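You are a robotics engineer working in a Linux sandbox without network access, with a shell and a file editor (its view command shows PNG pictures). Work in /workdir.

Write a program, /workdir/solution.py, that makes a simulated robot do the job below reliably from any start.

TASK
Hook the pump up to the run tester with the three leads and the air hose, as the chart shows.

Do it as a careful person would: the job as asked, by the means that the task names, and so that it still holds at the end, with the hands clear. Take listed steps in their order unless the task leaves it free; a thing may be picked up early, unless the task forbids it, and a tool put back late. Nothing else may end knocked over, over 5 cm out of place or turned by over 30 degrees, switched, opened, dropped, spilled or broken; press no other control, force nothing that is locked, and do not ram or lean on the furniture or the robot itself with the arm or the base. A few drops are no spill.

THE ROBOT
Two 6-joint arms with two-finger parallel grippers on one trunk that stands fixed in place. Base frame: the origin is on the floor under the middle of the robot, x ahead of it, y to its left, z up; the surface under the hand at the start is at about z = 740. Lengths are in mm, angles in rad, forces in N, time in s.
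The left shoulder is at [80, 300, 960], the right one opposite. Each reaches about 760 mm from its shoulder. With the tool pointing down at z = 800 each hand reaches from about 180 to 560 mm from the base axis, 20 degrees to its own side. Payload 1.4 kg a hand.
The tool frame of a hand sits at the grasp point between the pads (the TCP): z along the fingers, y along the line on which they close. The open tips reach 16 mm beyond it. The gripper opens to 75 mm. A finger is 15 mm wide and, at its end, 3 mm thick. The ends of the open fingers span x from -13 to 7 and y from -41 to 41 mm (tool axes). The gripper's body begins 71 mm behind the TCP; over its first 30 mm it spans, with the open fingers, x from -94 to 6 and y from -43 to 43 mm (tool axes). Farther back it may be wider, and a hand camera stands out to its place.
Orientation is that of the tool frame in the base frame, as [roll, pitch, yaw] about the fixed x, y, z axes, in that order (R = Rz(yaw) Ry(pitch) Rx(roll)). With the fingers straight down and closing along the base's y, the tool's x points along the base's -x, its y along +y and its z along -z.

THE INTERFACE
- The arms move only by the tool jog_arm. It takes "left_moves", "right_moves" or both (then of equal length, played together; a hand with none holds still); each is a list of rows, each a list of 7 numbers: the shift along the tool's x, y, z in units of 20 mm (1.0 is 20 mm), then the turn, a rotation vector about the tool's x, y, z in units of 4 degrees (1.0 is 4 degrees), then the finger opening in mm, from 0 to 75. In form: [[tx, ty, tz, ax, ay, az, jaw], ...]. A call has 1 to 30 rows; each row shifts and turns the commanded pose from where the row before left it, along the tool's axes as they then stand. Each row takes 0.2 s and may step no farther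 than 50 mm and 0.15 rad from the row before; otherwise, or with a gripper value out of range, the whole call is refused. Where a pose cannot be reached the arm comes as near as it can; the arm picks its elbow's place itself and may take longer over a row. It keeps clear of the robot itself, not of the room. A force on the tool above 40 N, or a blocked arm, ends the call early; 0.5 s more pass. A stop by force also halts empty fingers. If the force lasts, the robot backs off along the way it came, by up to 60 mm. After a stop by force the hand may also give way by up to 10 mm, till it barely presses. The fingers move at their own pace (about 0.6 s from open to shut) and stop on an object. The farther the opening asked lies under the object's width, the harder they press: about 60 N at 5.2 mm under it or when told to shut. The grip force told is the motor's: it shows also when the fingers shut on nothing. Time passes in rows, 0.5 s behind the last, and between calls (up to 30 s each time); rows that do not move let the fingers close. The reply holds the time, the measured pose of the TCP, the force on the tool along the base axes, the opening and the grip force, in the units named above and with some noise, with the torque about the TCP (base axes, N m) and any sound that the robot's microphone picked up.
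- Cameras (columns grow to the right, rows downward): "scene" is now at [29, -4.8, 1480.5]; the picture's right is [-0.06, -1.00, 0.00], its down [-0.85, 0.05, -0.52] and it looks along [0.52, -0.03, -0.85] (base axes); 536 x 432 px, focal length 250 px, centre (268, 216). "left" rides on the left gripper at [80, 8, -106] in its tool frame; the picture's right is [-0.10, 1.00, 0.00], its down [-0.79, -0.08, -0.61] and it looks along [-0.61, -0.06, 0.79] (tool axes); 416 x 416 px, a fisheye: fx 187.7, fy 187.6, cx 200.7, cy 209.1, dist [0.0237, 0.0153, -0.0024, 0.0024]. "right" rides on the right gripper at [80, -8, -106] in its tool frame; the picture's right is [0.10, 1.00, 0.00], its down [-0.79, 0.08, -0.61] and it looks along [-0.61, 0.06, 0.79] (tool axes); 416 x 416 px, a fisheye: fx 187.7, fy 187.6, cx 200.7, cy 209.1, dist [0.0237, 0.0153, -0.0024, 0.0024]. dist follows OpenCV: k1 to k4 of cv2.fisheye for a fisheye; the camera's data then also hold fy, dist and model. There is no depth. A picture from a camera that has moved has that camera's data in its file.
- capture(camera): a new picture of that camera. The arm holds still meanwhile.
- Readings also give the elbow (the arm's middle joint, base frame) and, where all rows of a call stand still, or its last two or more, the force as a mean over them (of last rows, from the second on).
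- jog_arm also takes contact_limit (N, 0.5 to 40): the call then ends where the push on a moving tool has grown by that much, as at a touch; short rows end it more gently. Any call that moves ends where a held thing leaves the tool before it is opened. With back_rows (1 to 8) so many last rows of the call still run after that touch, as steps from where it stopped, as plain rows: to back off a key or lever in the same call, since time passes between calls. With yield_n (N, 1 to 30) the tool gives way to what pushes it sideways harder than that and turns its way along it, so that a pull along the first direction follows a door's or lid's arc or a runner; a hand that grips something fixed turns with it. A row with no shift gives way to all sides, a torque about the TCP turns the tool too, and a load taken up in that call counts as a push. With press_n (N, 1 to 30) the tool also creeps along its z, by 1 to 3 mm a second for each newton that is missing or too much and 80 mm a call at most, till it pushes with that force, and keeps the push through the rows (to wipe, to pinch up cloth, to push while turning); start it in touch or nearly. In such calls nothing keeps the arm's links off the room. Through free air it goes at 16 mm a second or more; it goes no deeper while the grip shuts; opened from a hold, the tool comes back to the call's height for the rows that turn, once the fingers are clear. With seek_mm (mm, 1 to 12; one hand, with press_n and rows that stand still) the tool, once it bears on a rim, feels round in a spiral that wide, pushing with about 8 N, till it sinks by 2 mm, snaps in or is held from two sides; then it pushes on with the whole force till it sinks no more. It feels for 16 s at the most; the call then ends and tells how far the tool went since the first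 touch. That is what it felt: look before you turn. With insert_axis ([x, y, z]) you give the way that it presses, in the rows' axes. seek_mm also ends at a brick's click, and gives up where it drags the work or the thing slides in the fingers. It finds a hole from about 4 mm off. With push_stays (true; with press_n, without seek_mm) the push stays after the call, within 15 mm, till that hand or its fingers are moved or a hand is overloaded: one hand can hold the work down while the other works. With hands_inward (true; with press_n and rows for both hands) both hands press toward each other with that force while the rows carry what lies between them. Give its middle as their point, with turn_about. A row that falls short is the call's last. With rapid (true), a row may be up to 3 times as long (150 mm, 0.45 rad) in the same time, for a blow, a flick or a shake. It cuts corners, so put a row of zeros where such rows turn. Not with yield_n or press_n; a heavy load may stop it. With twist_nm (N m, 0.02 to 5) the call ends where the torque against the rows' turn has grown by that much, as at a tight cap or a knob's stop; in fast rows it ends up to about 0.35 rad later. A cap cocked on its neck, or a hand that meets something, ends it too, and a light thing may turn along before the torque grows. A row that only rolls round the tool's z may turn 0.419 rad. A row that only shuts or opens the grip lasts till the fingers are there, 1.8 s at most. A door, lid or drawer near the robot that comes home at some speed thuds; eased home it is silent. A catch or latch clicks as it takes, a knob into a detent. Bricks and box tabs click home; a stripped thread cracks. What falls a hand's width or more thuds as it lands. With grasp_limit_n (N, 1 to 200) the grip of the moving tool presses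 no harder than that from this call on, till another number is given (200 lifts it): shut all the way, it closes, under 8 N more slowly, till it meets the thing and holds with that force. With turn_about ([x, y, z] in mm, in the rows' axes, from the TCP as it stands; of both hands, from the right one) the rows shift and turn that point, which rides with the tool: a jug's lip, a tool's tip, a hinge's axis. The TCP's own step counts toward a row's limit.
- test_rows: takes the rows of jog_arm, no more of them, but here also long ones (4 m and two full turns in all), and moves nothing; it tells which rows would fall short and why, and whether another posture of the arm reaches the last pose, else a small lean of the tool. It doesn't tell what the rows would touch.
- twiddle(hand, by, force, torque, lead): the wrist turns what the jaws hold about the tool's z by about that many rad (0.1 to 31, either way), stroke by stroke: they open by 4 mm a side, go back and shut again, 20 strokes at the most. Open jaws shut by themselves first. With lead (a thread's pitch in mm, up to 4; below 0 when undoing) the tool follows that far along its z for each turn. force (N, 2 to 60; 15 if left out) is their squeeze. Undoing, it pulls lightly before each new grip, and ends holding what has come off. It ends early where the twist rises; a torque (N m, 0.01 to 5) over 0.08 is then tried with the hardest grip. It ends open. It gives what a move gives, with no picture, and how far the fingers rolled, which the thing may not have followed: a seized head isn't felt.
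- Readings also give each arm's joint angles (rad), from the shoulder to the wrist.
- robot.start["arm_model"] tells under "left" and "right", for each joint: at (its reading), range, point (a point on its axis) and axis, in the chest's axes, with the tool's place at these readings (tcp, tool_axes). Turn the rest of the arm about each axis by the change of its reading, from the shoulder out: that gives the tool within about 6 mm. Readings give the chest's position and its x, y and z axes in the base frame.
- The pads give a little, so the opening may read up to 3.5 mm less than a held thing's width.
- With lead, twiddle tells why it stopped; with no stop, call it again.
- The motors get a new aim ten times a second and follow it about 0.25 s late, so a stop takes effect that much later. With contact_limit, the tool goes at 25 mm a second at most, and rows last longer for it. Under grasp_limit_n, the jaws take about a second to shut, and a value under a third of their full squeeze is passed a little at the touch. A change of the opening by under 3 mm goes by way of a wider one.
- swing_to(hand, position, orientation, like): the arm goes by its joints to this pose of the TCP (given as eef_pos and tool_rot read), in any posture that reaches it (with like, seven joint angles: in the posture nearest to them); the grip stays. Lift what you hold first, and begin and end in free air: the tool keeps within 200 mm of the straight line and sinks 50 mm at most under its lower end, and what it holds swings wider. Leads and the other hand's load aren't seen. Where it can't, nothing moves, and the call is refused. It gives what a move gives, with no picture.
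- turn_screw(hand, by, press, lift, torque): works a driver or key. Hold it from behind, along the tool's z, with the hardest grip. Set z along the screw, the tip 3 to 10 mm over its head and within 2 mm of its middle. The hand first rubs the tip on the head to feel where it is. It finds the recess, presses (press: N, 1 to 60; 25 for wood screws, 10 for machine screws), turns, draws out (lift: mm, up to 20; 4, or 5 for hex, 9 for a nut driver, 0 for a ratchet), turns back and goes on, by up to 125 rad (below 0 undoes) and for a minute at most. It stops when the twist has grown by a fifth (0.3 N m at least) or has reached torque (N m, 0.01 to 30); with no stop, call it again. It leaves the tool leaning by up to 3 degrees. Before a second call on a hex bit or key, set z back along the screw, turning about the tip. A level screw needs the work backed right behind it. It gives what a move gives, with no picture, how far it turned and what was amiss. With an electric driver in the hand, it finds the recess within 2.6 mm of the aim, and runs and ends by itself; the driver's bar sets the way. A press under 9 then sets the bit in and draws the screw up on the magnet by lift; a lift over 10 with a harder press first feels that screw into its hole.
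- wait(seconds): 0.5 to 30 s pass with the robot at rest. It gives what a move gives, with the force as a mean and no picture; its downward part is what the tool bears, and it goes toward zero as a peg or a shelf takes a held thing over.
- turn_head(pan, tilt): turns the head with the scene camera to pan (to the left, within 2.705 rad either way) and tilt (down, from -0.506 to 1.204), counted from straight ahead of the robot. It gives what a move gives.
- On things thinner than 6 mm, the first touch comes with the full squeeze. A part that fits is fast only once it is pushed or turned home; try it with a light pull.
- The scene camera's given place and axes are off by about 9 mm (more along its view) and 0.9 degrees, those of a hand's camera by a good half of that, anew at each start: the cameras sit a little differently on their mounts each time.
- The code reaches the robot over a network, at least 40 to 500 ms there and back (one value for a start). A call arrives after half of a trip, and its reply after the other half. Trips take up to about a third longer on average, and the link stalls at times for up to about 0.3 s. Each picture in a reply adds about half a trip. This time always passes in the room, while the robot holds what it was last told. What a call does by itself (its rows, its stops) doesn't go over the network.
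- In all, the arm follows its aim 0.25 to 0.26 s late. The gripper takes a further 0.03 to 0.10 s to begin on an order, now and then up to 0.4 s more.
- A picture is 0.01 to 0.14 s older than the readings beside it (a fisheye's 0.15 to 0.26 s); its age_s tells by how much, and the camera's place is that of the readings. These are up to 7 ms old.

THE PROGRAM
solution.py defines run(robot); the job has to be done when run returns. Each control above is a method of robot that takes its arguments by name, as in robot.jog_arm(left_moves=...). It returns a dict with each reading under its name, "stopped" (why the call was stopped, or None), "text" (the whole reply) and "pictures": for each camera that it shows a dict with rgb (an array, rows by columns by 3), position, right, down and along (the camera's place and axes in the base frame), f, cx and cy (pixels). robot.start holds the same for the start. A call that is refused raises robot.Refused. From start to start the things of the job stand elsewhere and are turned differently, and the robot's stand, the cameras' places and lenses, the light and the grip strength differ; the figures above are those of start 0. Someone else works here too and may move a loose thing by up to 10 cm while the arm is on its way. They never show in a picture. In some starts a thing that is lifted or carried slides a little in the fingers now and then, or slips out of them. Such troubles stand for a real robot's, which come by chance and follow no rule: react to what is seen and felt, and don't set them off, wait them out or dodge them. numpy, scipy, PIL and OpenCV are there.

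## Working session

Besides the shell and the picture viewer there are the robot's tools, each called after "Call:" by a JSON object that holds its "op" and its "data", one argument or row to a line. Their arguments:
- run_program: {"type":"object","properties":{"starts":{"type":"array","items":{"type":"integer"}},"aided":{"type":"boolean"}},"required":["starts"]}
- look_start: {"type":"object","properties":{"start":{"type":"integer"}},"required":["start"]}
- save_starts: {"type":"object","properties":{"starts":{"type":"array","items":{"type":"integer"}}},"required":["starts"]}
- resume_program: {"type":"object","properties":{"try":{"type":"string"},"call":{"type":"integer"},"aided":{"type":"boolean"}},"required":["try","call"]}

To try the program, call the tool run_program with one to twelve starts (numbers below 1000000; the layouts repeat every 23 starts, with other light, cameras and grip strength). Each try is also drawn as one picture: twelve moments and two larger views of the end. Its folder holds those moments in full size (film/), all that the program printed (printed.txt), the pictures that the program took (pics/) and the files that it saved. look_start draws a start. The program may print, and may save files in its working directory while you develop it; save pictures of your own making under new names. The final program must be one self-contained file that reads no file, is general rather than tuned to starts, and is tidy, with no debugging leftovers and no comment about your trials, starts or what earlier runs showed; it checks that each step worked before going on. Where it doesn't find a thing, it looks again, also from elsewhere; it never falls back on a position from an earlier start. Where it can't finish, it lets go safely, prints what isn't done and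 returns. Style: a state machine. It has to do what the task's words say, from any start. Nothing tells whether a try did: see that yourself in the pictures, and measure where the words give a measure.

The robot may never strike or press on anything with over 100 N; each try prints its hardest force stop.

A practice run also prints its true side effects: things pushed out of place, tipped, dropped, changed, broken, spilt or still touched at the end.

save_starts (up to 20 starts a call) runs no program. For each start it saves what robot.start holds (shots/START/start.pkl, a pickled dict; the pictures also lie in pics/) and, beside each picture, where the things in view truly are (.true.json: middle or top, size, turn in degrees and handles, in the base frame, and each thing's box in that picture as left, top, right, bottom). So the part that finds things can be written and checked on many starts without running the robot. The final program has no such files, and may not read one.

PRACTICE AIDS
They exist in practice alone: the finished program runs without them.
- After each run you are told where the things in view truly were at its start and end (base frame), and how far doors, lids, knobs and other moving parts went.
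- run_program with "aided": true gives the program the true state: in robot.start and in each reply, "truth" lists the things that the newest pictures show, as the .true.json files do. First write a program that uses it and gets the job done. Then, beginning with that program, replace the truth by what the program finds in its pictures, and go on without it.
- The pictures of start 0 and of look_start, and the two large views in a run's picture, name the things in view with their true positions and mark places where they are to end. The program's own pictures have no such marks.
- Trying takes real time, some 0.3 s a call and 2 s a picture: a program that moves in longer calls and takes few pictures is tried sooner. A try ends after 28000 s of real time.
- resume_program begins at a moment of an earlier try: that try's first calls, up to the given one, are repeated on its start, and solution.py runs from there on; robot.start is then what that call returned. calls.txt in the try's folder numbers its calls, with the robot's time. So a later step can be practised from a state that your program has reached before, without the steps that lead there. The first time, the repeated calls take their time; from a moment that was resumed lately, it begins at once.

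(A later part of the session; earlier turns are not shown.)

Call:
{"op": "run_program", "data": {
  "starts": [184,185,186,195,197,198,199,201,202,203,204,205]
}}

```text
start 184: the program ran to its end; ended at 857 s after 327 calls; force stops 0; side effects: none; picture: runs/044_start184/film.png
truly, at the start (base frame, mm): red test lead middle [414.0, 245.0, 743.0]; red plug middle [347.0, 119.0, 746.0], turned -19.0 degrees; red plug middle [388.0, 105.0, 746.0], turned -19.0 degrees; blue test lead middle [329.0, -387.0, 743.0]; blue plug middle [328.0, -244.0, 746.0], turned -8.0 degrees; blue plug middle [372.0, -251.0, 746.0], turned -10.0 degrees; purple test lead middle [516.0, 383.0, 743.0]; purple plug middle [567.0, 249.0, 746.0], turned 30.0 degrees; purple plug middle [605.0, 270.0, 746.0], turned 30.0 degrees; yellow air hose middle [362.0, -301.0, 745.0]; hose plug middle [352.0, -159.0, 747.0], turned -3.0 degrees; hose plug middle [396.0, -162.0, 747.0], turned -3.0 degrees; finished twin pump middle [587.0, 72.0, 859.0], turned -90.0 degrees; hook-up chart middle [791.0, -92.0, 948.0], turned -88.0 degrees
truly, at the end (base frame, mm): red test lead middle [435.0, -45.0, 783.0]; red plug middle [520.0, 122.0, 802.0], turned 90.0 degrees; red plug middle [519.0, -204.0, 802.0], turned 89.0 degrees; blue test lead middle [414.0, -74.0, 777.0]; blue plug middle [519.0, 94.0, 802.0], turned -91.0 degrees; blue plug middle [519.0, -240.0, 802.0], turned -90.0 degrees; purple test lead middle [426.0, -67.0, 781.0]; purple plug middle [519.0, -168.0, 802.0], turned -89.0 degrees; purple plug middle [519.0, 66.0, 802.0], turned 91.0 degrees; yellow air hose middle [410.0, -130.0, 775.0]; hose plug middle [519.0, 33.0, 802.0], turned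 -86.0 degrees; hose plug middle [519.0, -288.0, 802.0], turned -90.0 degrees
All eight plugs are home.

start 185: the program ran to its end; ended at 966 s after 353 calls; force stops 1, the hardest at 72 N; side effects: none; picture: runs/044_start185/film.png
truly, at the start (base frame, mm): red test lead middle [458.0, 363.0, 743.0]; red plug middle [410.0, 228.0, 746.0], turned -11.0 degrees; red plug middle [453.0, 220.0, 746.0], turned -11.0 degrees; blue test lead middle [412.0, -260.0, 743.0]; blue plug middle [344.0, -134.0, 746.0], turned 19.0 degrees; blue plug middle [386.0, -120.0, 746.0], turned 19.0 degrees; purple test lead middle [467.0, 535.0, 743.0]; purple plug middle [459.0, 392.0, 746.0], turned 1.0 degrees; purple plug middle [503.0, 396.0, 746.0], turned 6.0 degrees; yellow air hose middle [382.0, -113.0, 745.0]; hose plug middle [331.0, 21.0, 747.0], turned 12.0 degrees; hose plug middle [374.0, 30.0, 747.0], turned 12.0 degrees; finished twin pump middle [587.0, 272.0, 859.0], turned -90.0 degrees
truly, at the end (base frame, mm): red test lead middle [434.0, 159.0, 786.0]; red plug middle [519.0, -4.0, 802.0], turned -90.0 degrees; red plug middle [519.0, 322.0, 802.0], turned -88.0 degrees; blue test lead middle [422.0, 125.0, 780.0]; blue plug middle [520.0, 294.0, 802.0], turned -90.0 degrees; blue plug middle [519.0, -40.0, 802.0], turned -90.0 degrees; purple test lead middle [395.0, 159.0, 772.0]; purple plug middle [520.0, 266.0, 802.0], turned -89.0 degrees; purple plug middle [519.0, 32.0, 802.0], turned -90.0 degrees; yellow air hose middle [409.0, 73.0, 774.0]; hose plug middle [519.0, 233.0, 802.0], turned -86.0 degrees; hose plug middle [519.0, -88.0, 802.0], turned -88.0 degrees; head gasket middle [455.0, -770.0, 758.0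], turned -90.0 degrees
bring: stopped in row 6 (left hand): the force on the tool passed its limit at 72 N (the readings are from after the stop); the commanded pose is now the measured one
All eight plugs are home.

start 186: the program ran to its end; ended at 1045 s after 346 calls; force stops 0; side effects: none; picture: runs/044_start186/film.png
truly, at the start (base frame, mm): red test lead middle [409.0, 288.0, 743.0]; red plug middle [362.0, 153.0, 746.0], turned -10.0 degrees; red plug middle [406.0, 145.0, 746.0], turned -10.0 degrees; blue test lead middle [499.0, -249.0, 743.0]; blue plug middle [470.0, -120.0, 746.0], turned 21.0 degrees; blue plug middle [511.0, -105.0, 746.0], turned 21.0 degrees; purple test lead middle [434.0, 371.0, 744.0]; purple plug middle [430.0, 227.0, 746.0], turned 6.0 degrees; purple plug middle [475.0, 234.0, 746.0], turned 4.0 degrees; yellow air hose middle [402.0, -256.0, 744.0]; hose plug middle [349.0, -123.0, 747.0], turned 13.0 degrees; hose plug middle [392.0, -113.0, 747.0], turned 13.0 degrees; finished twin pump middle [587.0, 122.0, 859.0], turned -90.0 degrees
truly, at the end (base frame, mm): red test lead middle [432.0, 7.0, 775.0]; red plug middle [519.0, -154.0, 802.0], turned 90.0 degrees; red plug middle [518.0, 172.0, 802.0], turned 92.0 degrees; blue test lead middle [460.0, -35.0, 802.0]; blue plug middle [519.0, 143.0, 802.0], turned 92.0 degrees; blue plug middle [519.0, -190.0, 802.0], turned 92.0 degrees; purple test lead middle [427.0, 8.0, 767.0]; purple plug middle [519.0, -118.0, 802.0], turned 91.0 degrees; purple plug middle [519.0, 116.0, 802.0], turned 92.0 degrees; yellow air hose middle [441.0, -62.0, 797.0]; hose plug middle [519.0, 83.0, 802.0], turned -91.0 degrees; hose plug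 middle [518.0, -237.0, 802.0], turned -93.0 degrees
measure: the plug does not show between the fingers
lay_down: the cable is caught
All eight plugs are home.

start 195: the program ran to its end; ended at 1027 s after 414 calls; force stops 0; side effects: none; picture: runs/044_start195/film.png
truly, at the start (base frame, mm): red test lead middle [314.0, 271.0, 743.0]; red plug middle [380.0, 144.0, 746.0], turned 36.0 degrees; red plug middle [415.0, 170.0, 746.0], turned 36.0 degrees; blue test lead middle [469.0, -250.0, 743.0]; blue plug middle [434.0, -111.0, 746.0], turned 5.0 degrees; blue plug middle [478.0, -107.0, 746.0], turned 5.0 degrees; purple test lead middle [488.0, 373.0, 743.0]; purple plug middle [399.0, 261.0, 746.0], turned -30.0 degrees; purple plug middle [437.0, 239.0, 746.0], turned -29.0 degrees; yellow air hose middle [388.0, -192.0, 744.0]; hose plug middle [349.0, -54.0, 747.0], turned 7.0 degrees; hose plug middle [393.0, -49.0, 747.0], turned 7.0 degrees; finished twin pump middle [587.0, 222.0, 859.0], turned -90.0 degrees
truly, at the end (base frame, mm): red test lead middle [428.0, 122.0, 789.0]; red plug middle [518.0, 272.0, 802.0], turned 91.0 degrees; red plug middle [519.0, -54.0, 801.0], turned 91.0 degrees; blue test lead middle [417.0, 74.0, 773.0]; blue plug middle [519.0, -90.0, 802.0], turned -91.0 degrees; blue plug middle [518.0, 244.0, 802.0], turned 93.0 degrees; purple test lead middle [400.0, 88.0, 776.0]; purple plug middle [519.0, 216.0, 802.0], turned -89.0 degrees; purple plug middle [519.0, -18.0, 802.0], turned -90.0 degrees; yellow air hose middle [409.0, 22.0, 773.0]; hose plug middle [518.0, 183.0, 802.0], turned -77.0 degrees; hose plug middle [519.0, -138.0, 802.0], turned -90.0 degrees; head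 gasket middle [455.0, -820.0, 758.0], turned -90.0 degrees
lay_down: the cable is caught
lay_down: the cable is caught
All eight plugs are home.

start 197: the program ran to its end; ended at 905 s after 349 calls; force stops 0; side effects: none; picture: runs/044_start197/film.png
truly, at the start (base frame, mm): red test lead middle [345.0, 427.0, 743.0]; red plug middle [315.0, 287.0, 746.0], turned -3.0 degrees; red plug middle [358.0, 285.0, 746.0], turned -3.0 degrees; blue test lead middle [364.0, -247.0, 743.0]; blue plug middle [376.0, -105.0, 746.0], turned -14.0 degrees; blue plug middle [418.0, -115.0, 746.0], turned -14.0 degrees; purple test lead middle [591.0, 575.0, 743.0]; purple plug middle [504.0, 462.0, 746.0], turned -29.0 degrees; purple plug middle [543.0, 441.0, 746.0], turned -28.0 degrees; yellow air hose middle [491.0, -279.0, 744.0]; hose plug middle [469.0, -138.0, 747.0], turned 0.0 degrees; hose plug middle [513.0, -138.0, 747.0], turned 0.0 degrees; finished twin pump middle [587.0, 272.0, 859.0], turned -90.0 degrees
truly, at the end (base frame, mm): red test lead middle [440.0, 146.0, 774.0]; red plug middle [519.0, -4.0, 802.0], turned -90.0 degrees; red plug middle [518.0, 322.0, 802.0], turned 91.0 degrees; blue test lead middle [454.0, 129.0, 784.0]; blue plug middle [519.0, 293.0, 802.0], turned -89.0 degrees; blue plug middle [519.0, -40.0, 802.0], turned -92.0 degrees; purple test lead middle [471.0, 109.0, 772.0]; purple plug middle [519.0, 266.0, 802.0], turned 90.0 degrees; purple plug middle [519.0, 32.0, 802.0], turned 91.0 degrees; yellow air hose middle [475.0, 81.0, 792.0]; hose plug middle [519.0, 233.0, 802.0], turned -88.0 degrees; hose plug middle [519.0, -87.0, 802.0], turned -92.0 degrees; head gasket middle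 [455.0, -770.0, 758.0], turned -90.0 degrees
All eight plugs are home.

start 198: the program ran to its end; ended at 2145 s after 772 calls; force stops 1, the hardest at 40 N; side effects: none; picture: runs/044_start198/film.png
truly, at the start (base frame, mm): red test lead middle [338.0, 543.0, 743.0]; red plug middle [383.0, 407.0, 746.0], turned 27.0 degrees; red plug middle [422.0, 428.0, 746.0], turned 27.0 degrees; blue test lead middle [504.0, -156.0, 743.0]; blue plug middle [465.0, -28.0, 746.0], turned 21.0 degrees; blue plug middle [506.0, -12.0, 746.0], turned 21.0 degrees; purple test lead middle [485.0, 459.0, 743.0]; purple plug middle [444.0, 321.0, 746.0], turned -8.0 degrees; purple plug middle [487.0, 315.0, 746.0], turned -8.0 degrees; yellow air hose middle [347.0, -134.0, 744.0]; hose plug middle [368.0, 7.0, 747.0], turned -18.0 degrees; hose plug middle [410.0, -6.0, 747.0], turned -18.0 degrees; finished twin pump middle [587.0, 272.0, 859.0], turned -90.0 degrees
truly, at the end (base frame, mm): red test lead middle [448.0, 173.0, 793.0]; red plug middle [519.0, -4.0, 802.0], turned -92.0 degrees; red plug middle [518.0, 322.0, 802.0], turned 91.0 degrees; blue test lead middle [428.0, 125.0, 784.0]; blue plug middle [519.0, -40.0, 802.0], turned -90.0 degrees; blue plug middle [518.0, 294.0, 802.0], turned -89.0 degrees; purple test lead middle [456.0, 126.0, 778.0]; purple plug middle [518.0, 32.0, 802.0], turned -96.0 degrees; purple plug middle [517.0, 266.0, 802.0], turned 90.0 degrees; yellow air hose middle [408.0, 73.0, 773.0]; hose plug middle [518.0, 233.0, 801.0], turned -85.0 degrees; hose plug middle [518.0, -87.0, 802.0], turned -89.0 degrees; head gasket middle [455.0, -770.0, 758.0], turned -90.0 degrees
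inspect: no plug of the purple lead lies here
inspect: no plug of the purple lead lies here
inspect: no plug of the purple lead lies here
lay_down: the cable is caught
lay_down: the cable is caught
inspect: no plug of the purple lead lies here
pick: the fingers came down on something
All eight plugs are home.

start 199: the program ran to its end; ended at 1129 s after 408 calls; force stops 0; side effects: none; picture: runs/044_start199/film.png
truly, at the start (base frame, mm): red test lead middle [387.0, 350.0, 743.0]; red plug middle [305.0, 233.0, 746.0], turned -26.0 degrees; red plug middle [344.0, 214.0, 746.0], turned -26.0 degrees; blue test lead middle [400.0, -326.0, 743.0]; blue plug middle [381.0, -184.0, 746.0], turned -1.0 degrees; blue plug middle [425.0, -185.0, 746.0], turned -1.0 degrees; purple test lead middle [513.0, 420.0, 743.0]; purple plug middle [432.0, 302.0, 746.0], turned -26.0 degrees; purple plug middle [472.0, 283.0, 746.0], turned -26.0 degrees; yellow air hose middle [343.0, -172.0, 744.0]; hose plug middle [318.0, -31.0, 747.0], turned 1.0 degrees; hose plug middle [363.0, -30.0, 747.0], turned 1.0 degrees; finished twin pump middle [587.0, 222.0, 859.0], turned -90.0 degrees
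truly, at the end (base frame, mm): red test lead middle [483.0, 99.0, 787.0]; red plug middle [519.0, -54.0, 802.0], turned -90.0 degrees; red plug middle [519.0, 272.0, 802.0], turned 91.0 degrees; blue test lead middle [429.0, 77.0, 784.0]; blue plug middle [519.0, -90.0, 802.0], turned -90.0 degrees; blue plug middle [520.0, 244.0, 802.0], turned -90.0 degrees; purple test lead middle [452.0, 68.0, 770.0]; purple plug middle [519.0, 216.0, 802.0], turned 92.0 degrees; purple plug middle [519.0, -18.0, 802.0], turned 91.0 degrees; yellow air hose middle [410.0, 24.0, 774.0]; hose plug middle [519.0, 184.0, 802.0], turned -80.0 degrees; hose plug middle [519.0, -138.0, 802.0], turned -90.0 degrees; head gasket middle [455.0, -820.0, 758.0], turned -90.0 degrees
pick: the fingers came down on something
All eight plugs are home.

start 201: the program ran to its end; ended at 1265 s after 455 calls; force stops 0; side effects: none; picture: runs/044_start201/film.png
truly, at the start (base frame, mm): red test lead middle [363.0, 284.0, 743.0]; red plug middle [334.0, 156.0, 746.0], turned -24.0 degrees; red plug middle [375.0, 138.0, 746.0], turned -24.0 degrees; blue test lead middle [334.0, -342.0, 743.0]; blue plug middle [310.0, -201.0, 747.0], turned 1.0 degrees; blue plug middle [361.0, -201.0, 746.0], turned -1.0 degrees; purple test lead middle [529.0, 489.0, 743.0]; purple plug middle [462.0, 362.0, 746.0], turned -19.0 degrees; purple plug middle [504.0, 348.0, 746.0], turned -19.0 degrees; yellow air hose middle [307.0, -227.0, 745.0]; hose plug middle [340.0, -89.0, 747.0], turned -21.0 degrees; hose plug middle [381.0, -105.0, 747.0], turned -22.0 degrees; finished twin pump middle [537.0, 172.0, 859.0], turned -90.0 degrees
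truly, at the end (base frame, mm): red test lead middle [403.0, 61.0, 781.0]; red plug middle [469.0, 222.0, 802.0], turned 92.0 degrees; red plug middle [468.0, -104.0, 802.0], turned -90.0 degrees; blue test lead middle [404.0, 31.0, 795.0]; blue plug middle [469.0, 194.0, 802.0], turned -90.0 degrees; blue plug middle [469.0, -140.0, 802.0], turned -90.0 degrees; purple test lead middle [390.0, 77.0, 781.0]; purple plug middle [469.0, 166.0, 803.0], turned -91.0 degrees; purple plug middle [469.0, -68.0, 802.0], turned 90.0 degrees; yellow air hose middle [362.0, -31.0, 773.0]; hose plug middle [469.0, 133.0, 802.0], turned -86.0 degrees; hose plug middle [469.0, -188.0, 802.0], turned -89.0 degrees
pick: the fingers came down on something
All eight plugs are home.

start 202: the program ran to its end; ended at 1061 s after 415 calls; force stops 0; side effects: none; picture: runs/044_start202/film.png
truly, at the start (base frame, mm): red test lead middle [427.0, 189.0, 743.0]; red plug middle [396.0, 49.0, 746.0], turned -3.0 degrees; red plug middle [440.0, 46.0, 746.0], turned -3.0 degrees; blue test lead middle [402.0, -426.0, 743.0]; blue plug middle [345.0, -294.0, 746.0], turned 15.0 degrees; blue plug middle [388.0, -283.0, 746.0], turned 15.0 degrees; purple test lead middle [497.0, 317.0, 743.0]; purple plug middle [439.0, 186.0, 746.0], turned -21.0 degrees; purple plug middle [481.0, 175.0, 746.0], turned -15.0 degrees; yellow air hose middle [418.0, -315.0, 744.0]; hose plug middle [362.0, -181.0, 747.0], turned -4.0 degrees; hose plug middle [406.0, -184.0, 747.0], turned -4.0 degrees; finished twin pump middle [587.0, 72.0, 859.0], turned -90.0 degrees
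truly, at the end (base frame, mm): red test lead middle [438.0, -39.0, 792.0]; red plug middle [518.0, 121.0, 802.0], turned 92.0 degrees; red plug middle [519.0, -204.0, 802.0], turned -91.0 degrees; blue test lead middle [444.0, -72.0, 795.0]; blue plug middle [519.0, 93.0, 802.0], turned -89.0 degrees; blue plug middle [519.0, -240.0, 802.0], turned -91.0 degrees; purple test lead middle [428.0, -53.0, 779.0]; purple plug middle [518.0, -169.0, 802.0], turned -89.0 degrees; purple plug middle [519.0, 65.0, 802.0], turned 91.0 degrees; yellow air hose middle [412.0, -136.0, 776.0]; hose plug middle [519.0, 33.0, 802.0], turned -88.0 degrees; hose plug middle [519.0, -288.0, 801.0], turned -86.0 degrees
inspect: no way to grasp the red lead
lay_down: the cable is caught
lay_down: the arm fell short
All eight plugs are home.

start 203: the program ran to its end; ended at 1228 s after 450 calls; force stops 0; side effects: none; picture: runs/044_start203/film.png
truly, at the start (base frame, mm): red test lead middle [399.0, 230.0, 743.0]; red plug middle [335.0, 102.0, 746.0], turned -18.0 degrees; red plug middle [377.0, 89.0, 746.0], turned -18.0 degrees; blue test lead middle [447.0, -222.0, 743.0]; blue plug middle [348.0, -118.0, 746.0], turned 36.0 degrees; blue plug middle [384.0, -93.0, 746.0], turned 35.0 degrees; purple test lead middle [499.0, 217.0, 743.0]; purple plug middle [459.0, 79.0, 746.0], turned -7.0 degrees; purple plug middle [502.0, 74.0, 746.0], turned -7.0 degrees; yellow air hose middle [490.0, -289.0, 746.0]; hose plug middle [472.0, -147.0, 748.0], turned -7.0 degrees; hose plug middle [517.0, -148.0, 747.0], turned 0.0 degrees; finished twin pump middle [587.0, 122.0, 859.0], turned -90.0 degrees
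truly, at the end (base frame, mm): red test lead middle [413.0, 2.0, 792.0]; red plug middle [519.0, -154.0, 802.0], turned -91.0 degrees; red plug middle [519.0, 172.0, 802.0], turned 91.0 degrees; blue test lead middle [419.0, -15.0, 778.0]; blue plug middle [519.0, 144.0, 802.0], turned 90.0 degrees; blue plug middle [519.0, -190.0, 802.0], turned 89.0 degrees; purple test lead middle [407.0, -35.0, 773.0]; purple plug middle [519.0, 116.0, 802.0], turned -90.0 degrees; purple plug middle [519.0, -118.0, 802.0], turned 91.0 degrees; yellow air hose middle [407.0, -81.0, 780.0]; hose plug middle [519.0, 83.0, 802.0], turned -88.0 degrees; hose plug middle [519.0, -238.0, 802.0], turned -90.0 degrees
withdraw: the plug does not go home
lay_down: the cable is caught
All eight plugs are home.

start 204: the program ran to its end; ended at 4890 s after 1899 calls; force stops 3, the hardest at 44 N; side effects: none; picture: runs/044_start204/film.png
truly, at the start (base frame, mm): red test lead middle [316.0, 288.0, 743.0]; red plug middle [316.0, 145.0, 746.0], turned 9.0 degrees; red plug middle [359.0, 152.0, 746.0], turned 9.0 degrees; blue test lead middle [470.0, -291.0, 743.0]; blue plug middle [407.0, -162.0, 746.0], turned 18.0 degrees; blue plug middle [449.0, -149.0, 746.0], turned 17.0 degrees; purple test lead middle [445.0, 484.0, 743.0]; purple plug middle [483.0, 346.0, 746.0], turned 24.0 degrees; purple plug middle [523.0, 363.0, 746.0], turned 24.0 degrees; yellow air hose middle [424.0, -211.0, 745.0]; hose plug middle [351.0, -88.0, 747.0], turned 22.0 degrees; hose plug middle [391.0, -71.0, 747.0], turned 22.0 degrees; finished twin pump middle [537.0, 172.0, 859.0], turned -90.0 degrees
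truly, at the end (base frame, mm): red test lead middle [429.0, 14.0, 809.0]; blue test lead middle [432.0, 1.0, 792.0]; purple test lead middle [367.0, 52.0, 766.0]; purple plug middle [469.0, 165.0, 802.0], turned 92.0 degrees; yellow air hose middle [371.0, -28.0, 791.0]; hose plug middle [469.0, 132.0, 802.0], turned 95.0 degrees; hose plug middle [468.0, -187.0, 802.0], turned 89.0 degrees
withdraw: the plug does not go home
lay_down: the arm fell short
verify: the red lead has come out of U1
lay_down: the cable is caught
pick: the fingers came down on something
lay_down: the cable is caught
lay_down: the cable is caught
right hand: stopped in row 5 (right hand): the arm was blocked; the commanded pose is now the measured one
survey: stopped in row 10 (right hand): the force on the tool passed its limit at 40 N (the readings are from after the stop); the commanded pose is now the measured one
right hand: stopped in row 6 (right hand): the arm was blocked; the commanded pose is now the measured one
survey: stopped in row 8 (right hand): the force on the tool passed its limit at 44 N (the readings are from after the stop); the commanded pose is now the measured one
verify: the blue lead has come out of NEUTRAL
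inspect: no way to grasp the blue lead
fish: no way to grasp the blue lead
fish: no way to grasp the blue lead
fish: no way to grasp the blue lead
fish: no way to grasp the blue lead
fish: no way to grasp the blue lead
fish: no way to grasp the blue lead
fish: no way to grasp the blue lead
fish: no way to grasp the blue lead
fish: no way to grasp the blue lead
fish: no way to grasp the blue lead
fish: no way to grasp the blue lead
fish: no way to grasp the blue lead
fish: no way to grasp the blue lead
fish: no way to grasp the blue lead
fish: no way to grasp the blue lead
fish: no way to grasp the blue lead
fish: no way to grasp the blue lead
fish: no way to grasp the blue lead
fish: no way to grasp the blue lead
fish: no way to grasp the blue lead
fish: no way to grasp the blue lead
fish: no way to grasp the blue lead
fish: no way to grasp the blue lead
fish: no way to grasp the blue lead
fish: no way to grasp the blue lead
fish: no way to grasp the blue lead
fish: no way to grasp the blue lead
fish: no way to grasp the blue lead
fish: no way to grasp the blue lead
fish: no way to grasp the blue lead
fish: no way to grasp the blue lead
fish: no way to grasp the blue lead
fish: no way to grasp the blue lead
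fish: no way to grasp the blue lead
fish: no way to grasp the blue lead
fish: no way to grasp the blue lead
fish: no way to grasp the blue lead
fish: no way to grasp the blue lead
Not done: the blue lead is not in NEUTRAL.

start 205: the program ran to its end; ended at 1058 s after 409 calls; force stops 0; side effects: none; picture: runs/044_start205/film.png
truly, at the start (base frame, mm): red test lead middle [420.0, 428.0, 743.0]; red plug middle [347.0, 307.0, 746.0], turned -21.0 degrees; red plug middle [387.0, 287.0, 746.0], turned -22.0 degrees; blue test lead middle [414.0, -185.0, 743.0]; blue plug middle [352.0, -56.0, 746.0], turned 17.0 degrees; blue plug middle [395.0, -44.0, 746.0], turned 17.0 degrees; purple test lead middle [463.0, 561.0, 744.0]; purple plug middle [468.0, 418.0, 746.0], turned 3.0 degrees; purple plug middle [498.0, 423.0, 746.0], turned 8.0 degrees; yellow air hose middle [433.0, -87.0, 745.0]; hose plug middle [362.0, 38.0, 747.0], turned -2.0 degrees; hose plug middle [406.0, 36.0, 747.0], turned -2.0 degrees; finished twin pump middle [587.0, 272.0, 859.0], turned -90.0 degrees
truly, at the end (base frame, mm): red test lead middle [412.0, 160.0, 774.0]; red plug middle [519.0, -4.0, 802.0], turned 89.0 degrees; red plug middle [520.0, 321.0, 802.0], turned 91.0 degrees; blue test lead middle [443.0, 135.0, 791.0]; blue plug middle [519.0, -40.0, 802.0], turned -90.0 degrees; blue plug middle [519.0, 293.0, 802.0], turned -89.0 degrees; purple test lead middle [421.0, 145.0, 774.0]; purple plug middle [519.0, 265.0, 802.0], turned -88.0 degrees; purple plug middle [519.0, 32.0, 802.0], turned 89.0 degrees; yellow air hose middle [416.0, 61.0, 780.0]; hose plug middle [519.0, 233.0, 802.0], turned -88.0 degrees; hose plug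 middle [519.0, -88.0, 802.0], turned -90.0 degrees; head gasket middle [455.0, -770.0, 758.0], turned -90.0 degrees
All eight plugs are home.
```

```bash
cd /workdir; ls runs/044_start204 runs/044_start204/film; cut -c1-200 runs/044_start185/calls.txt | grep -v -E "^[0-9]+ [0-9.]+ s (jog_arm|capture)$" | head -20; ls runs/044_start185/pics | grep png | tr '\n' ' '; echo; ls runs/044_start204/pics | grep png | sort -n | head -220 | tr '\n' ' ' | sed 's/.png//g;s/_scene/s/g;s/_left/l/g;s/_right/r/g'; cat runs/044_start185/pics/$(ls runs/044_start185/pics | grep json | tail -1) | head -c 600
```

```text
runs/044_start204:
calls.txt
film
film.png
pics
printed.txt
solution.py

runs/044_start204/film:
00_0s.png
01_645s.png
02_1789s.png
03_2474s.png
04_3130s.png
05_3441s.png
06_3853s.png
07_4160s.png
08_4365s.png
09_4522s.png
10_4733s.png
11_4890s.png
000_left.png 000_right.png 000_scene.png 006_scene.png 010_left.png 012_left.png 014_left.png 017_left.png 019_left.png 022_left.png 024_left.png 027_left.png 029_left.png 032_left.png 034_left.png 037_left.png 042_right.png 045_right.png 047_right.png 050_right.png 052_right.png 055_right.png 057_right.png 060_right.png 062_right.png 065_right.png 069_scene.png 073_left.png 094_scene.png 096_left.png 116_scene.png 119_right.png 133_right.png 138_right.png 152_scene.png 155_right.png 173_scene.png 175_left.png 186_left.png 198_scene.png 200_left.png 212_left.png 225_scene.png 227_left.png 240_left.png 251_scene.png 253_left.png 265_left.png 276_scene.png 278_left.png 289_left.png 299_scene.png 301_right.png 314_right.png 325_scene.png 327_right.png 343_scene.png 346_left.png 365_scene.png 368_left.png 380_left.png 392_left.png 395_right.png 
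000l 000r 000s 006s 010l 012l 014l 017l 019l 022l 024l 027l 029l 032l 034l 037l 042r 045r 047r 050r 052r 055r 057r 060r 062r 065r 067r 070r 073s 075l 089l 102s 104l 121l 131l 140l 149l 162s 165r 184s 187r 204s 206r 225s 228l 247s 250l 262l 274s 277l 289l 299l 309l 317l 332s 334r 344r 356s 359r 376s 378r 394s 396r 415s 418l 430l 450s 452r 468s 470r 485s 487r 502s 505l 518l 531l 542s 544l 546l 556l 566s 568l 584s 586l 602s 605l 607l 609l 627l 630r 632s 634l 644l 654s 657l 659l 661l 663l 681s 683l 698s 701l 716s 719l 721l 723l 739s 742l 744l 746l 762s 765l 767l 769l 785s 787l 801s 803l 819s 821l 836s 838l 846s 849l 851l 853l 857r 859r 861r 864l 879s 881l 896s 899l 901l 904l 919s 922l 924l 927l 944s 946l 948l 965s 967l 981s 983l 997s 999l 1014s 1017r 1021l 1048l 1051r 1053s 1055r 1059s 1062l 1064l 1066l 1070r 1072r 1074r 1076r 1081s 1084l 1086l 1088l 1092r 1094r 1096r 1098r 1102s 1105l 1107l 1109l 1113r 1115r 1117r 1120r 1124s 1127l 1129l 1131l 1135r 1137r 1139r 1141r 1145s 1147l 1161s 1163l 1179s 1181l 1196s 1198l 1210l 1222s 1225l 1227l 1229l 1233r 1235r 1237r 1240r 1244s 1247l 1249l 1251l 1255r 1257r 1259r 1261r 1265s 1268l 1270l 1272l 1276r 1278r 1280r {"position": [360.0, -33.8, 1023.5], "right": [-0.1154, 0.9921, -0.0473], "down": [0.4997, 0.0991, 0.8605], "along": [0.8584, 0.0757, -0.5073], "f": 187.7, "cx": 200.7, "cy": 209.1, "fy": 187.6, "dist": [0.0237, 0.0153, -0.0024, 0.0024], "model": "fisheye", "age_s": 0.171}
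```

View /workdir/runs/044_start204/film.png

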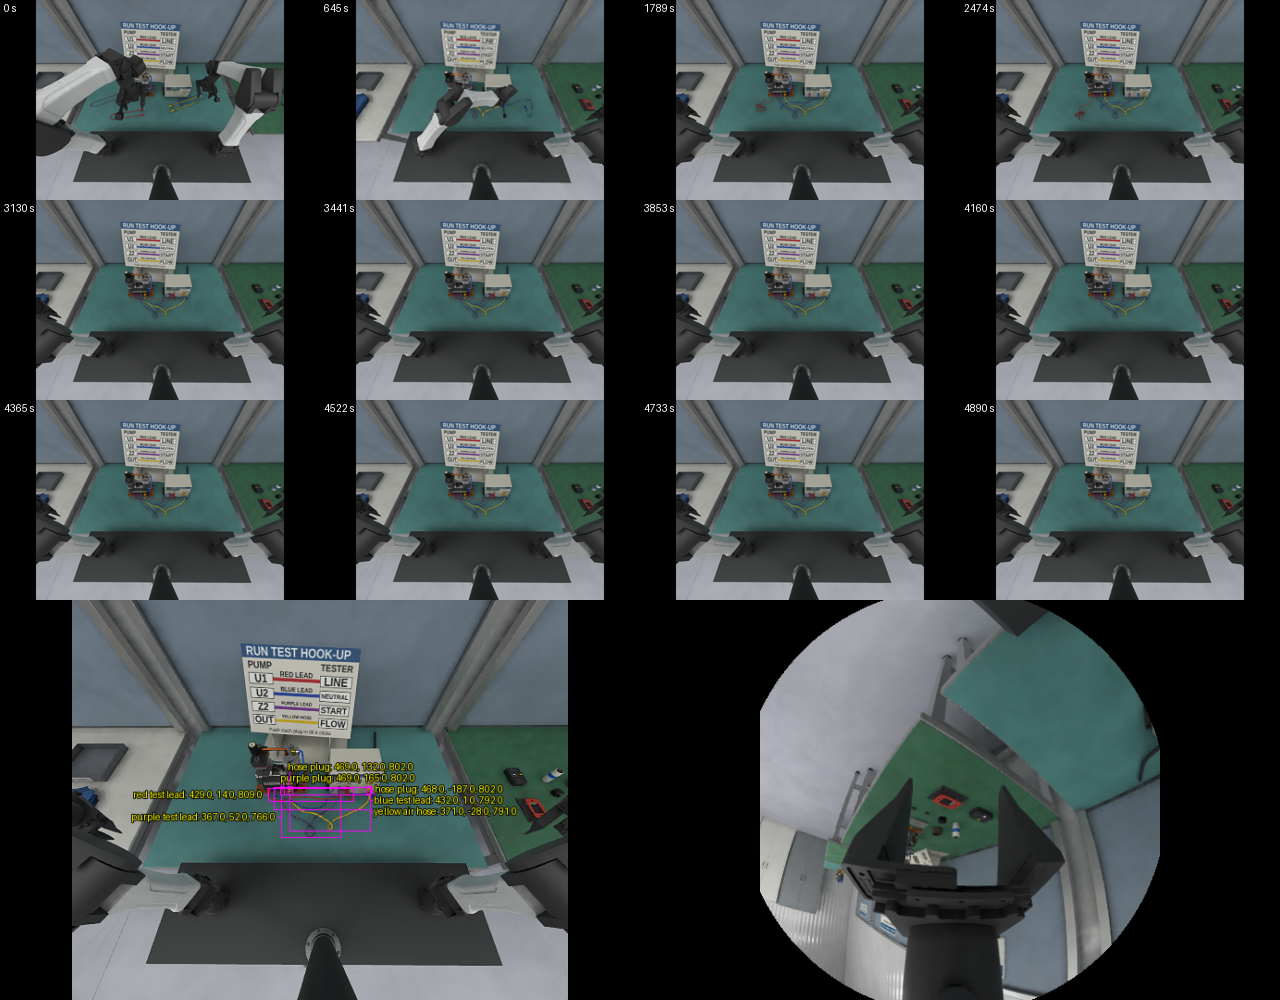

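```bash
cd /workdir; cat > dev/pp.py <<'E'
import sys,glob,cv2,numpy as np
run=sys.argv[1]; S=int(sys.argv[2]); tiles=[]
for a in sys.argv[3:]:
    f=glob.glob(f'/workdir/runs/{run}/pics/{int(a.rstrip("z")):03d}_*.png')[0]; im=cv2.imread(f)
    if 'scene' in f: im=im[130:310,170:350]
    elif a[-1]=='z': im=im[40:240,105:305]
    im=cv2.resize(im,(S,S),interpolation=cv2.INTER_CUBIC); im=(255*(im/255)**0.8).astype('u1'); cv2.putText(im,f.split('/')[-1][:-4],(3,14),0,0.5,(0,255,255),1); tiles.append(im)
n=1600//S
while len(tiles)%n: tiles.append(0*tiles[0])
cv2.imwrite('/workdir/v/a.png',np.vstack([np.hstack(tiles[i:i+n]) for i in range(0,len(tiles),n)]))
E
python3 dev/pp.py 044_start185 400 69 73 94 96; cp v/a.png v/b.png; sed -n 68,96p runs/044_start185/calls.txt | tr '\n' ';'; python3 dev/pp.py 044_start204 400 1014 1017z 1021z 1048z 1051z 1055z 1070 1072
```

```text
68 155.7 s jog_arm;69 157.5 s jog_arm;70 158.9 s jog_arm;71 160.7 s jog_arm;72 163.1 s jog_arm;73 168.5 s jog_arm;74 168.9 s capture;75 174.7 s jog_arm;76 175.0 s capture;77 178.8 s jog_arm;78 181.9 s jog_arm;79 185.2 s jog_arm;80 188.7 s jog_arm;81 190.8 s jog_arm;82 191.9 s jog_arm;83 193.3 s jog_arm;84 195.6 s jog_arm;85 211.4 s jog_arm;86 212.9 s jog_arm;87 214.7 s jog_arm;88 216.1 s jog_arm;89 217.9 s jog_arm;90 220.3 s jog_arm;91 223.3 s jog_arm;92 223.7 s capture;93 231.7 s jog_arm;94 233.5 s jog_arm;95 233.8 s capture;96 238.2 s jog_arm;
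```

View /workdir/v/a.png

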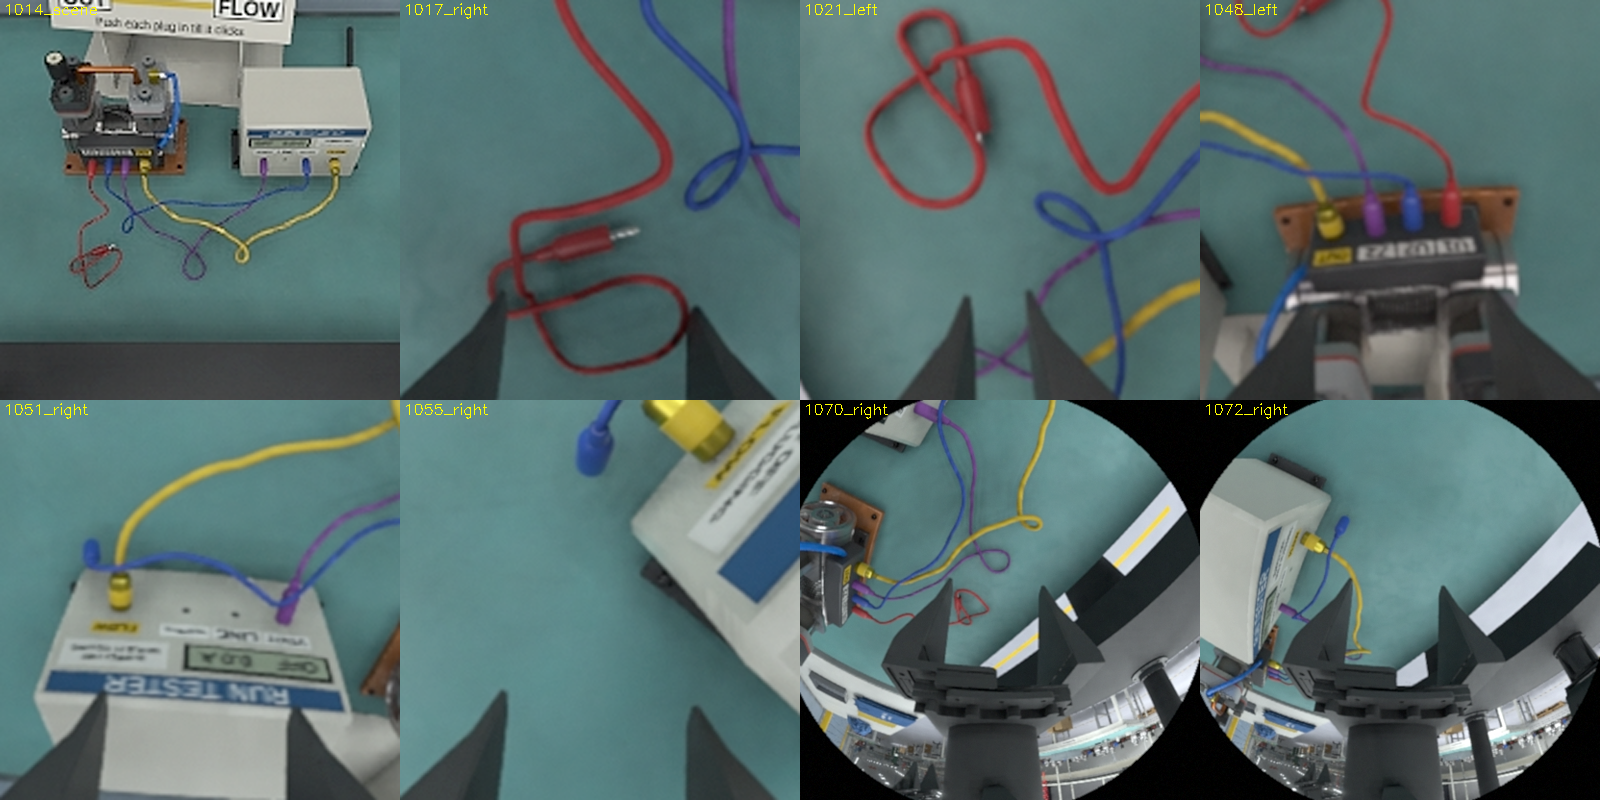

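View /workdir/v/b.png

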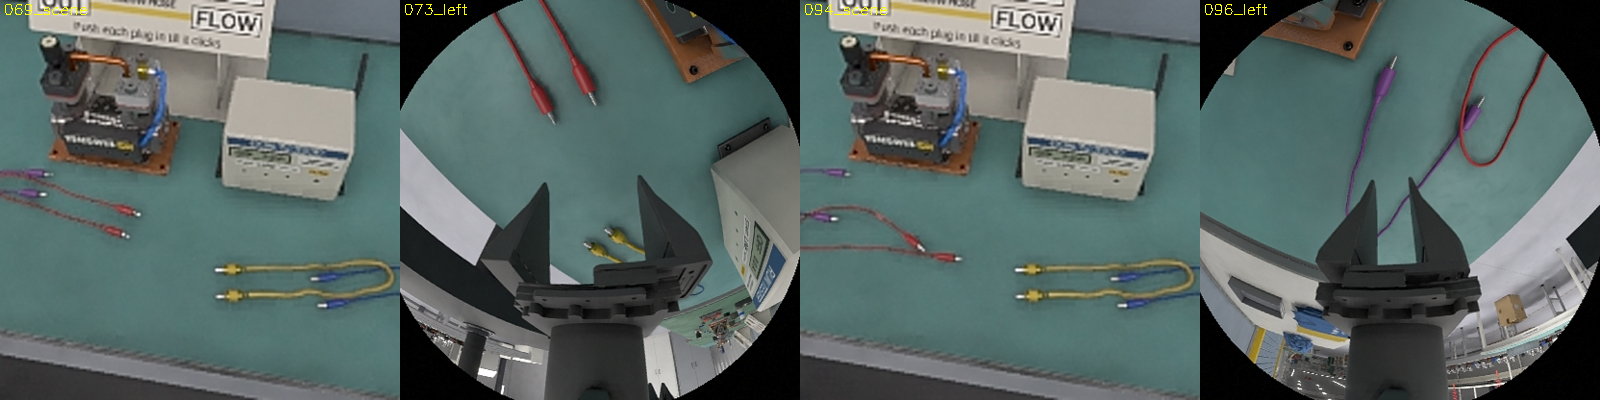

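```bash
cd /workdir; python3 - <<'E'
def show(run,a,b):
    C=[l.split() for l in open(f'runs/{run}/calls.txt') if l[0].isdigit()]
    t0=0; s=''
    for c in C:
        n=int(c[0]); t=float(c[1])
        if a<=n<=b: s+= f'\n{n} CAP: ' if c[3]=='capture' else f'{t-t0:.1f} '
        t0=t
    print(run,s)
show('044_start185',55,353)
import glob
for run in ('044_start204',):
    P=sorted(int(f.split('/')[-1].split('_')[0]) for f in glob.glob(f'runs/{run}/pics/*.png'))[3:]
    C=[int(l.split()[0]) for l in open(f'runs/{run}/calls.txt') if 'capture' in l]
    print([(p,c) for p,c in zip(P,C) if 990<p<1060])
    c=dict(zip(P,C)); show(run,c[997],c[1055])
E
python3 dev/pp.py 044_start204 200 73 102 162 184 204 225 247 274 332 356 376 394 415 450 468 485 502 542 566 584 602 632 654 681 698 716 739 762 785 801 819 836 846 879 896 919 944 965 981 997; cp v/a.png v/b.png; python3 dev/pp.py 044_start185 266 69 94 116 152 173 325 343 346 365 368
```

```text
044_start185 
55 CAP: 8.6 1.8 
58 CAP: 3.9 3.0 3.2 2.3 1.4 1.4 2.1 2.7 10.8 5.3 1.8 1.4 1.8 2.4 5.4 
74 CAP: 5.8 
76 CAP: 3.8 3.1 3.3 3.5 2.1 1.1 1.4 2.3 15.8 1.5 1.8 1.4 1.8 2.4 3.0 
92 CAP: 8.0 1.8 
95 CAP: 4.4 3.0 3.2 2.5 1.3 1.4 2.1 2.6 8.4 3.0 
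106 CAP: 3.2 2.4 1.4 2.8 
111 CAP: 3.1 2.8 2.4 1.7 1.7 1.4 1.3 2.4 1.2 1.8 5.2 
123 CAP: 8.8 1.4 
126 CAP: 3.7 3.0 3.2 2.3 1.3 1.3 2.1 2.5 10.1 5.1 1.6 1.4 1.7 2.2 5.4 
142 CAP: 5.6 
144 CAP: 4.6 2.8 2.5 1.4 1.4 2.1 2.6 12.0 2.8 
154 CAP: 2.8 2.4 1.6 1.6 1.2 1.2 2.8 1.4 1.9 4.0 
165 CAP: 8.3 
167 CAP: 4.3 3.1 3.2 2.1 1.4 1.4 1.8 2.7 9.6 2.9 
178 CAP: 2.6 2.5 2.4 1.8 1.8 1.4 1.2 2.6 1.4 1.8 3.6 
190 CAP: 8.4 
192 CAP: 5.5 3.0 3.1 2.5 1.5 1.4 1.2 2.6 13.2 4.0 2.9 
204 CAP: 3.2 2.3 1.4 1.6 1.2 2.3 1.3 1.8 6.2 
214 CAP: 7.4 
216 CAP: 4.7 3.0 3.2 2.4 1.4 1.4 1.8 2.7 10.3 2.8 
227 CAP: 2.6 2.4 1.8 1.9 1.3 1.2 2.6 1.2 1.8 3.8 
238 CAP: 6.5 
240 CAP: 4.7 2.7 2.2 1.5 1.4 1.8 2.7 14.2 3.0 
250 CAP: 3.2 2.6 1.7 1.5 1.2 2.4 1.4 1.8 5.6 
260 CAP: 7.4 
262 CAP: 4.2 3.0 3.2 2.5 1.3 1.4 1.9 2.6 10.0 3.7 3.0 
274 CAP: 3.1 2.8 2.4 1.4 1.6 1.2 2.4 1.3 1.8 5.6 
285 CAP: 7.3 
287 CAP: 4.5 2.8 2.3 1.2 1.4 1.7 2.6 10.4 5.2 2.1 1.4 1.8 2.6 4.0 
302 CAP: 8.0 3.2 
305 CAP: 3.4 3.0 3.2 3.2 2.6 1.6 1.4 2.3 2.7 5.3 9.6 4.9 1.4 1.4 1.9 2.6 5.4 
323 CAP: 7.7 2.9 
326 CAP: 6.2 3.0 3.2 2.1 1.6 1.4 1.9 2.8 16.4 2.8 
337 CAP: 2.7 2.4 2.6 1.8 1.7 1.3 2.7 1.4 1.8 3.9 4.8 
349 CAP: 3.7 6.4 
352 CAP: 5.3 
[(997, 949), (999, 951), (1014, 966), (1017, 969), (1021, 973), (1048, 1000), (1051, 1003), (1053, 1005), (1055, 1007), (1059, 1011)]
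044_start204 
949 CAP: 8.2 
951 CAP: 8.2 2.0 2.8 3.0 2.3 1.2 1.2 1.9 6.7 3.0 1.2 1.6 2.3 3.1 
966 CAP: 9.2 3.4 
969 CAP: 9.0 3.4 6.5 
973 CAP: 9.1 6.7 3.6 2.7 3.0 2.0 1.4 1.1 2.2 2.3 8.3 5.1 1.9 1.2 1.5 2.5 1.5 2.6 1.6 2.1 2.3 1.6 1.4 1.1 6.5 4.6 
1000 CAP: 3.7 5.0 
1003 CAP: 4.1 
1005 CAP: 5.6 
1007 CAP: 
```

View /workdir/v/b.png

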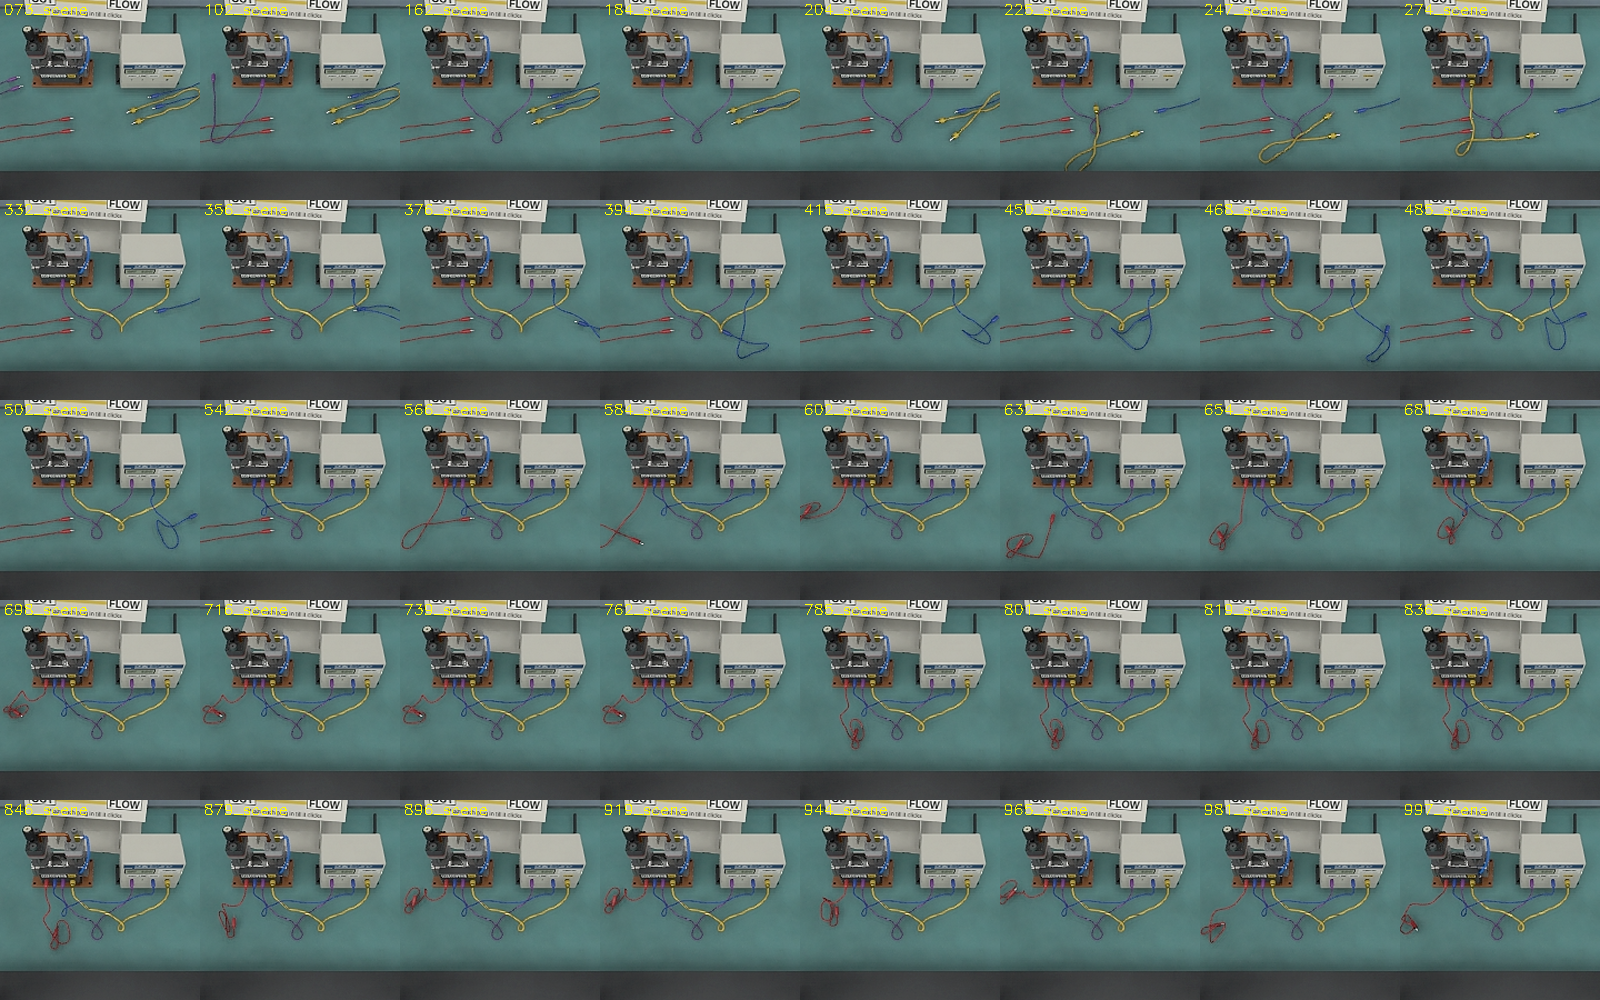

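View /workdir/v/a.png

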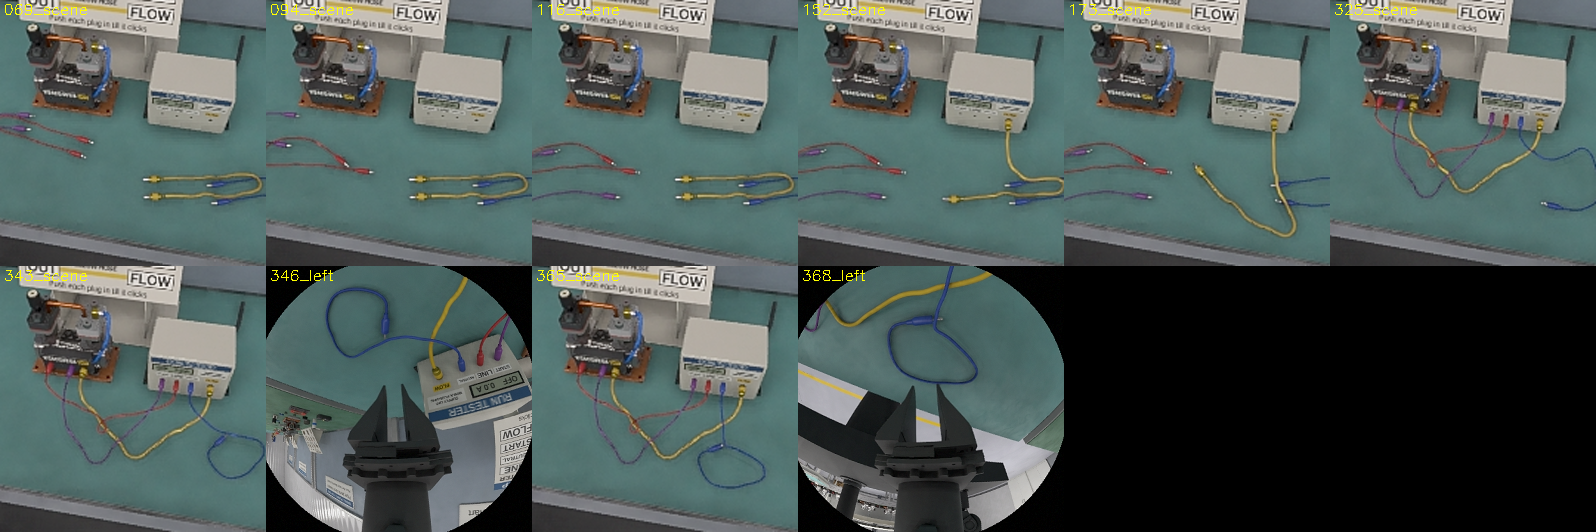

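```bash
cd /workdir; cat > solution.py <<'E'
import pickle
def run(robot):
    print(robot.start['text']); pickle.dump(robot.start,open('/workdir/v/s185.pkl','wb'))
    robot.capture(camera='left'); robot.capture(camera='scene')
E
```

```text
(no output)
```

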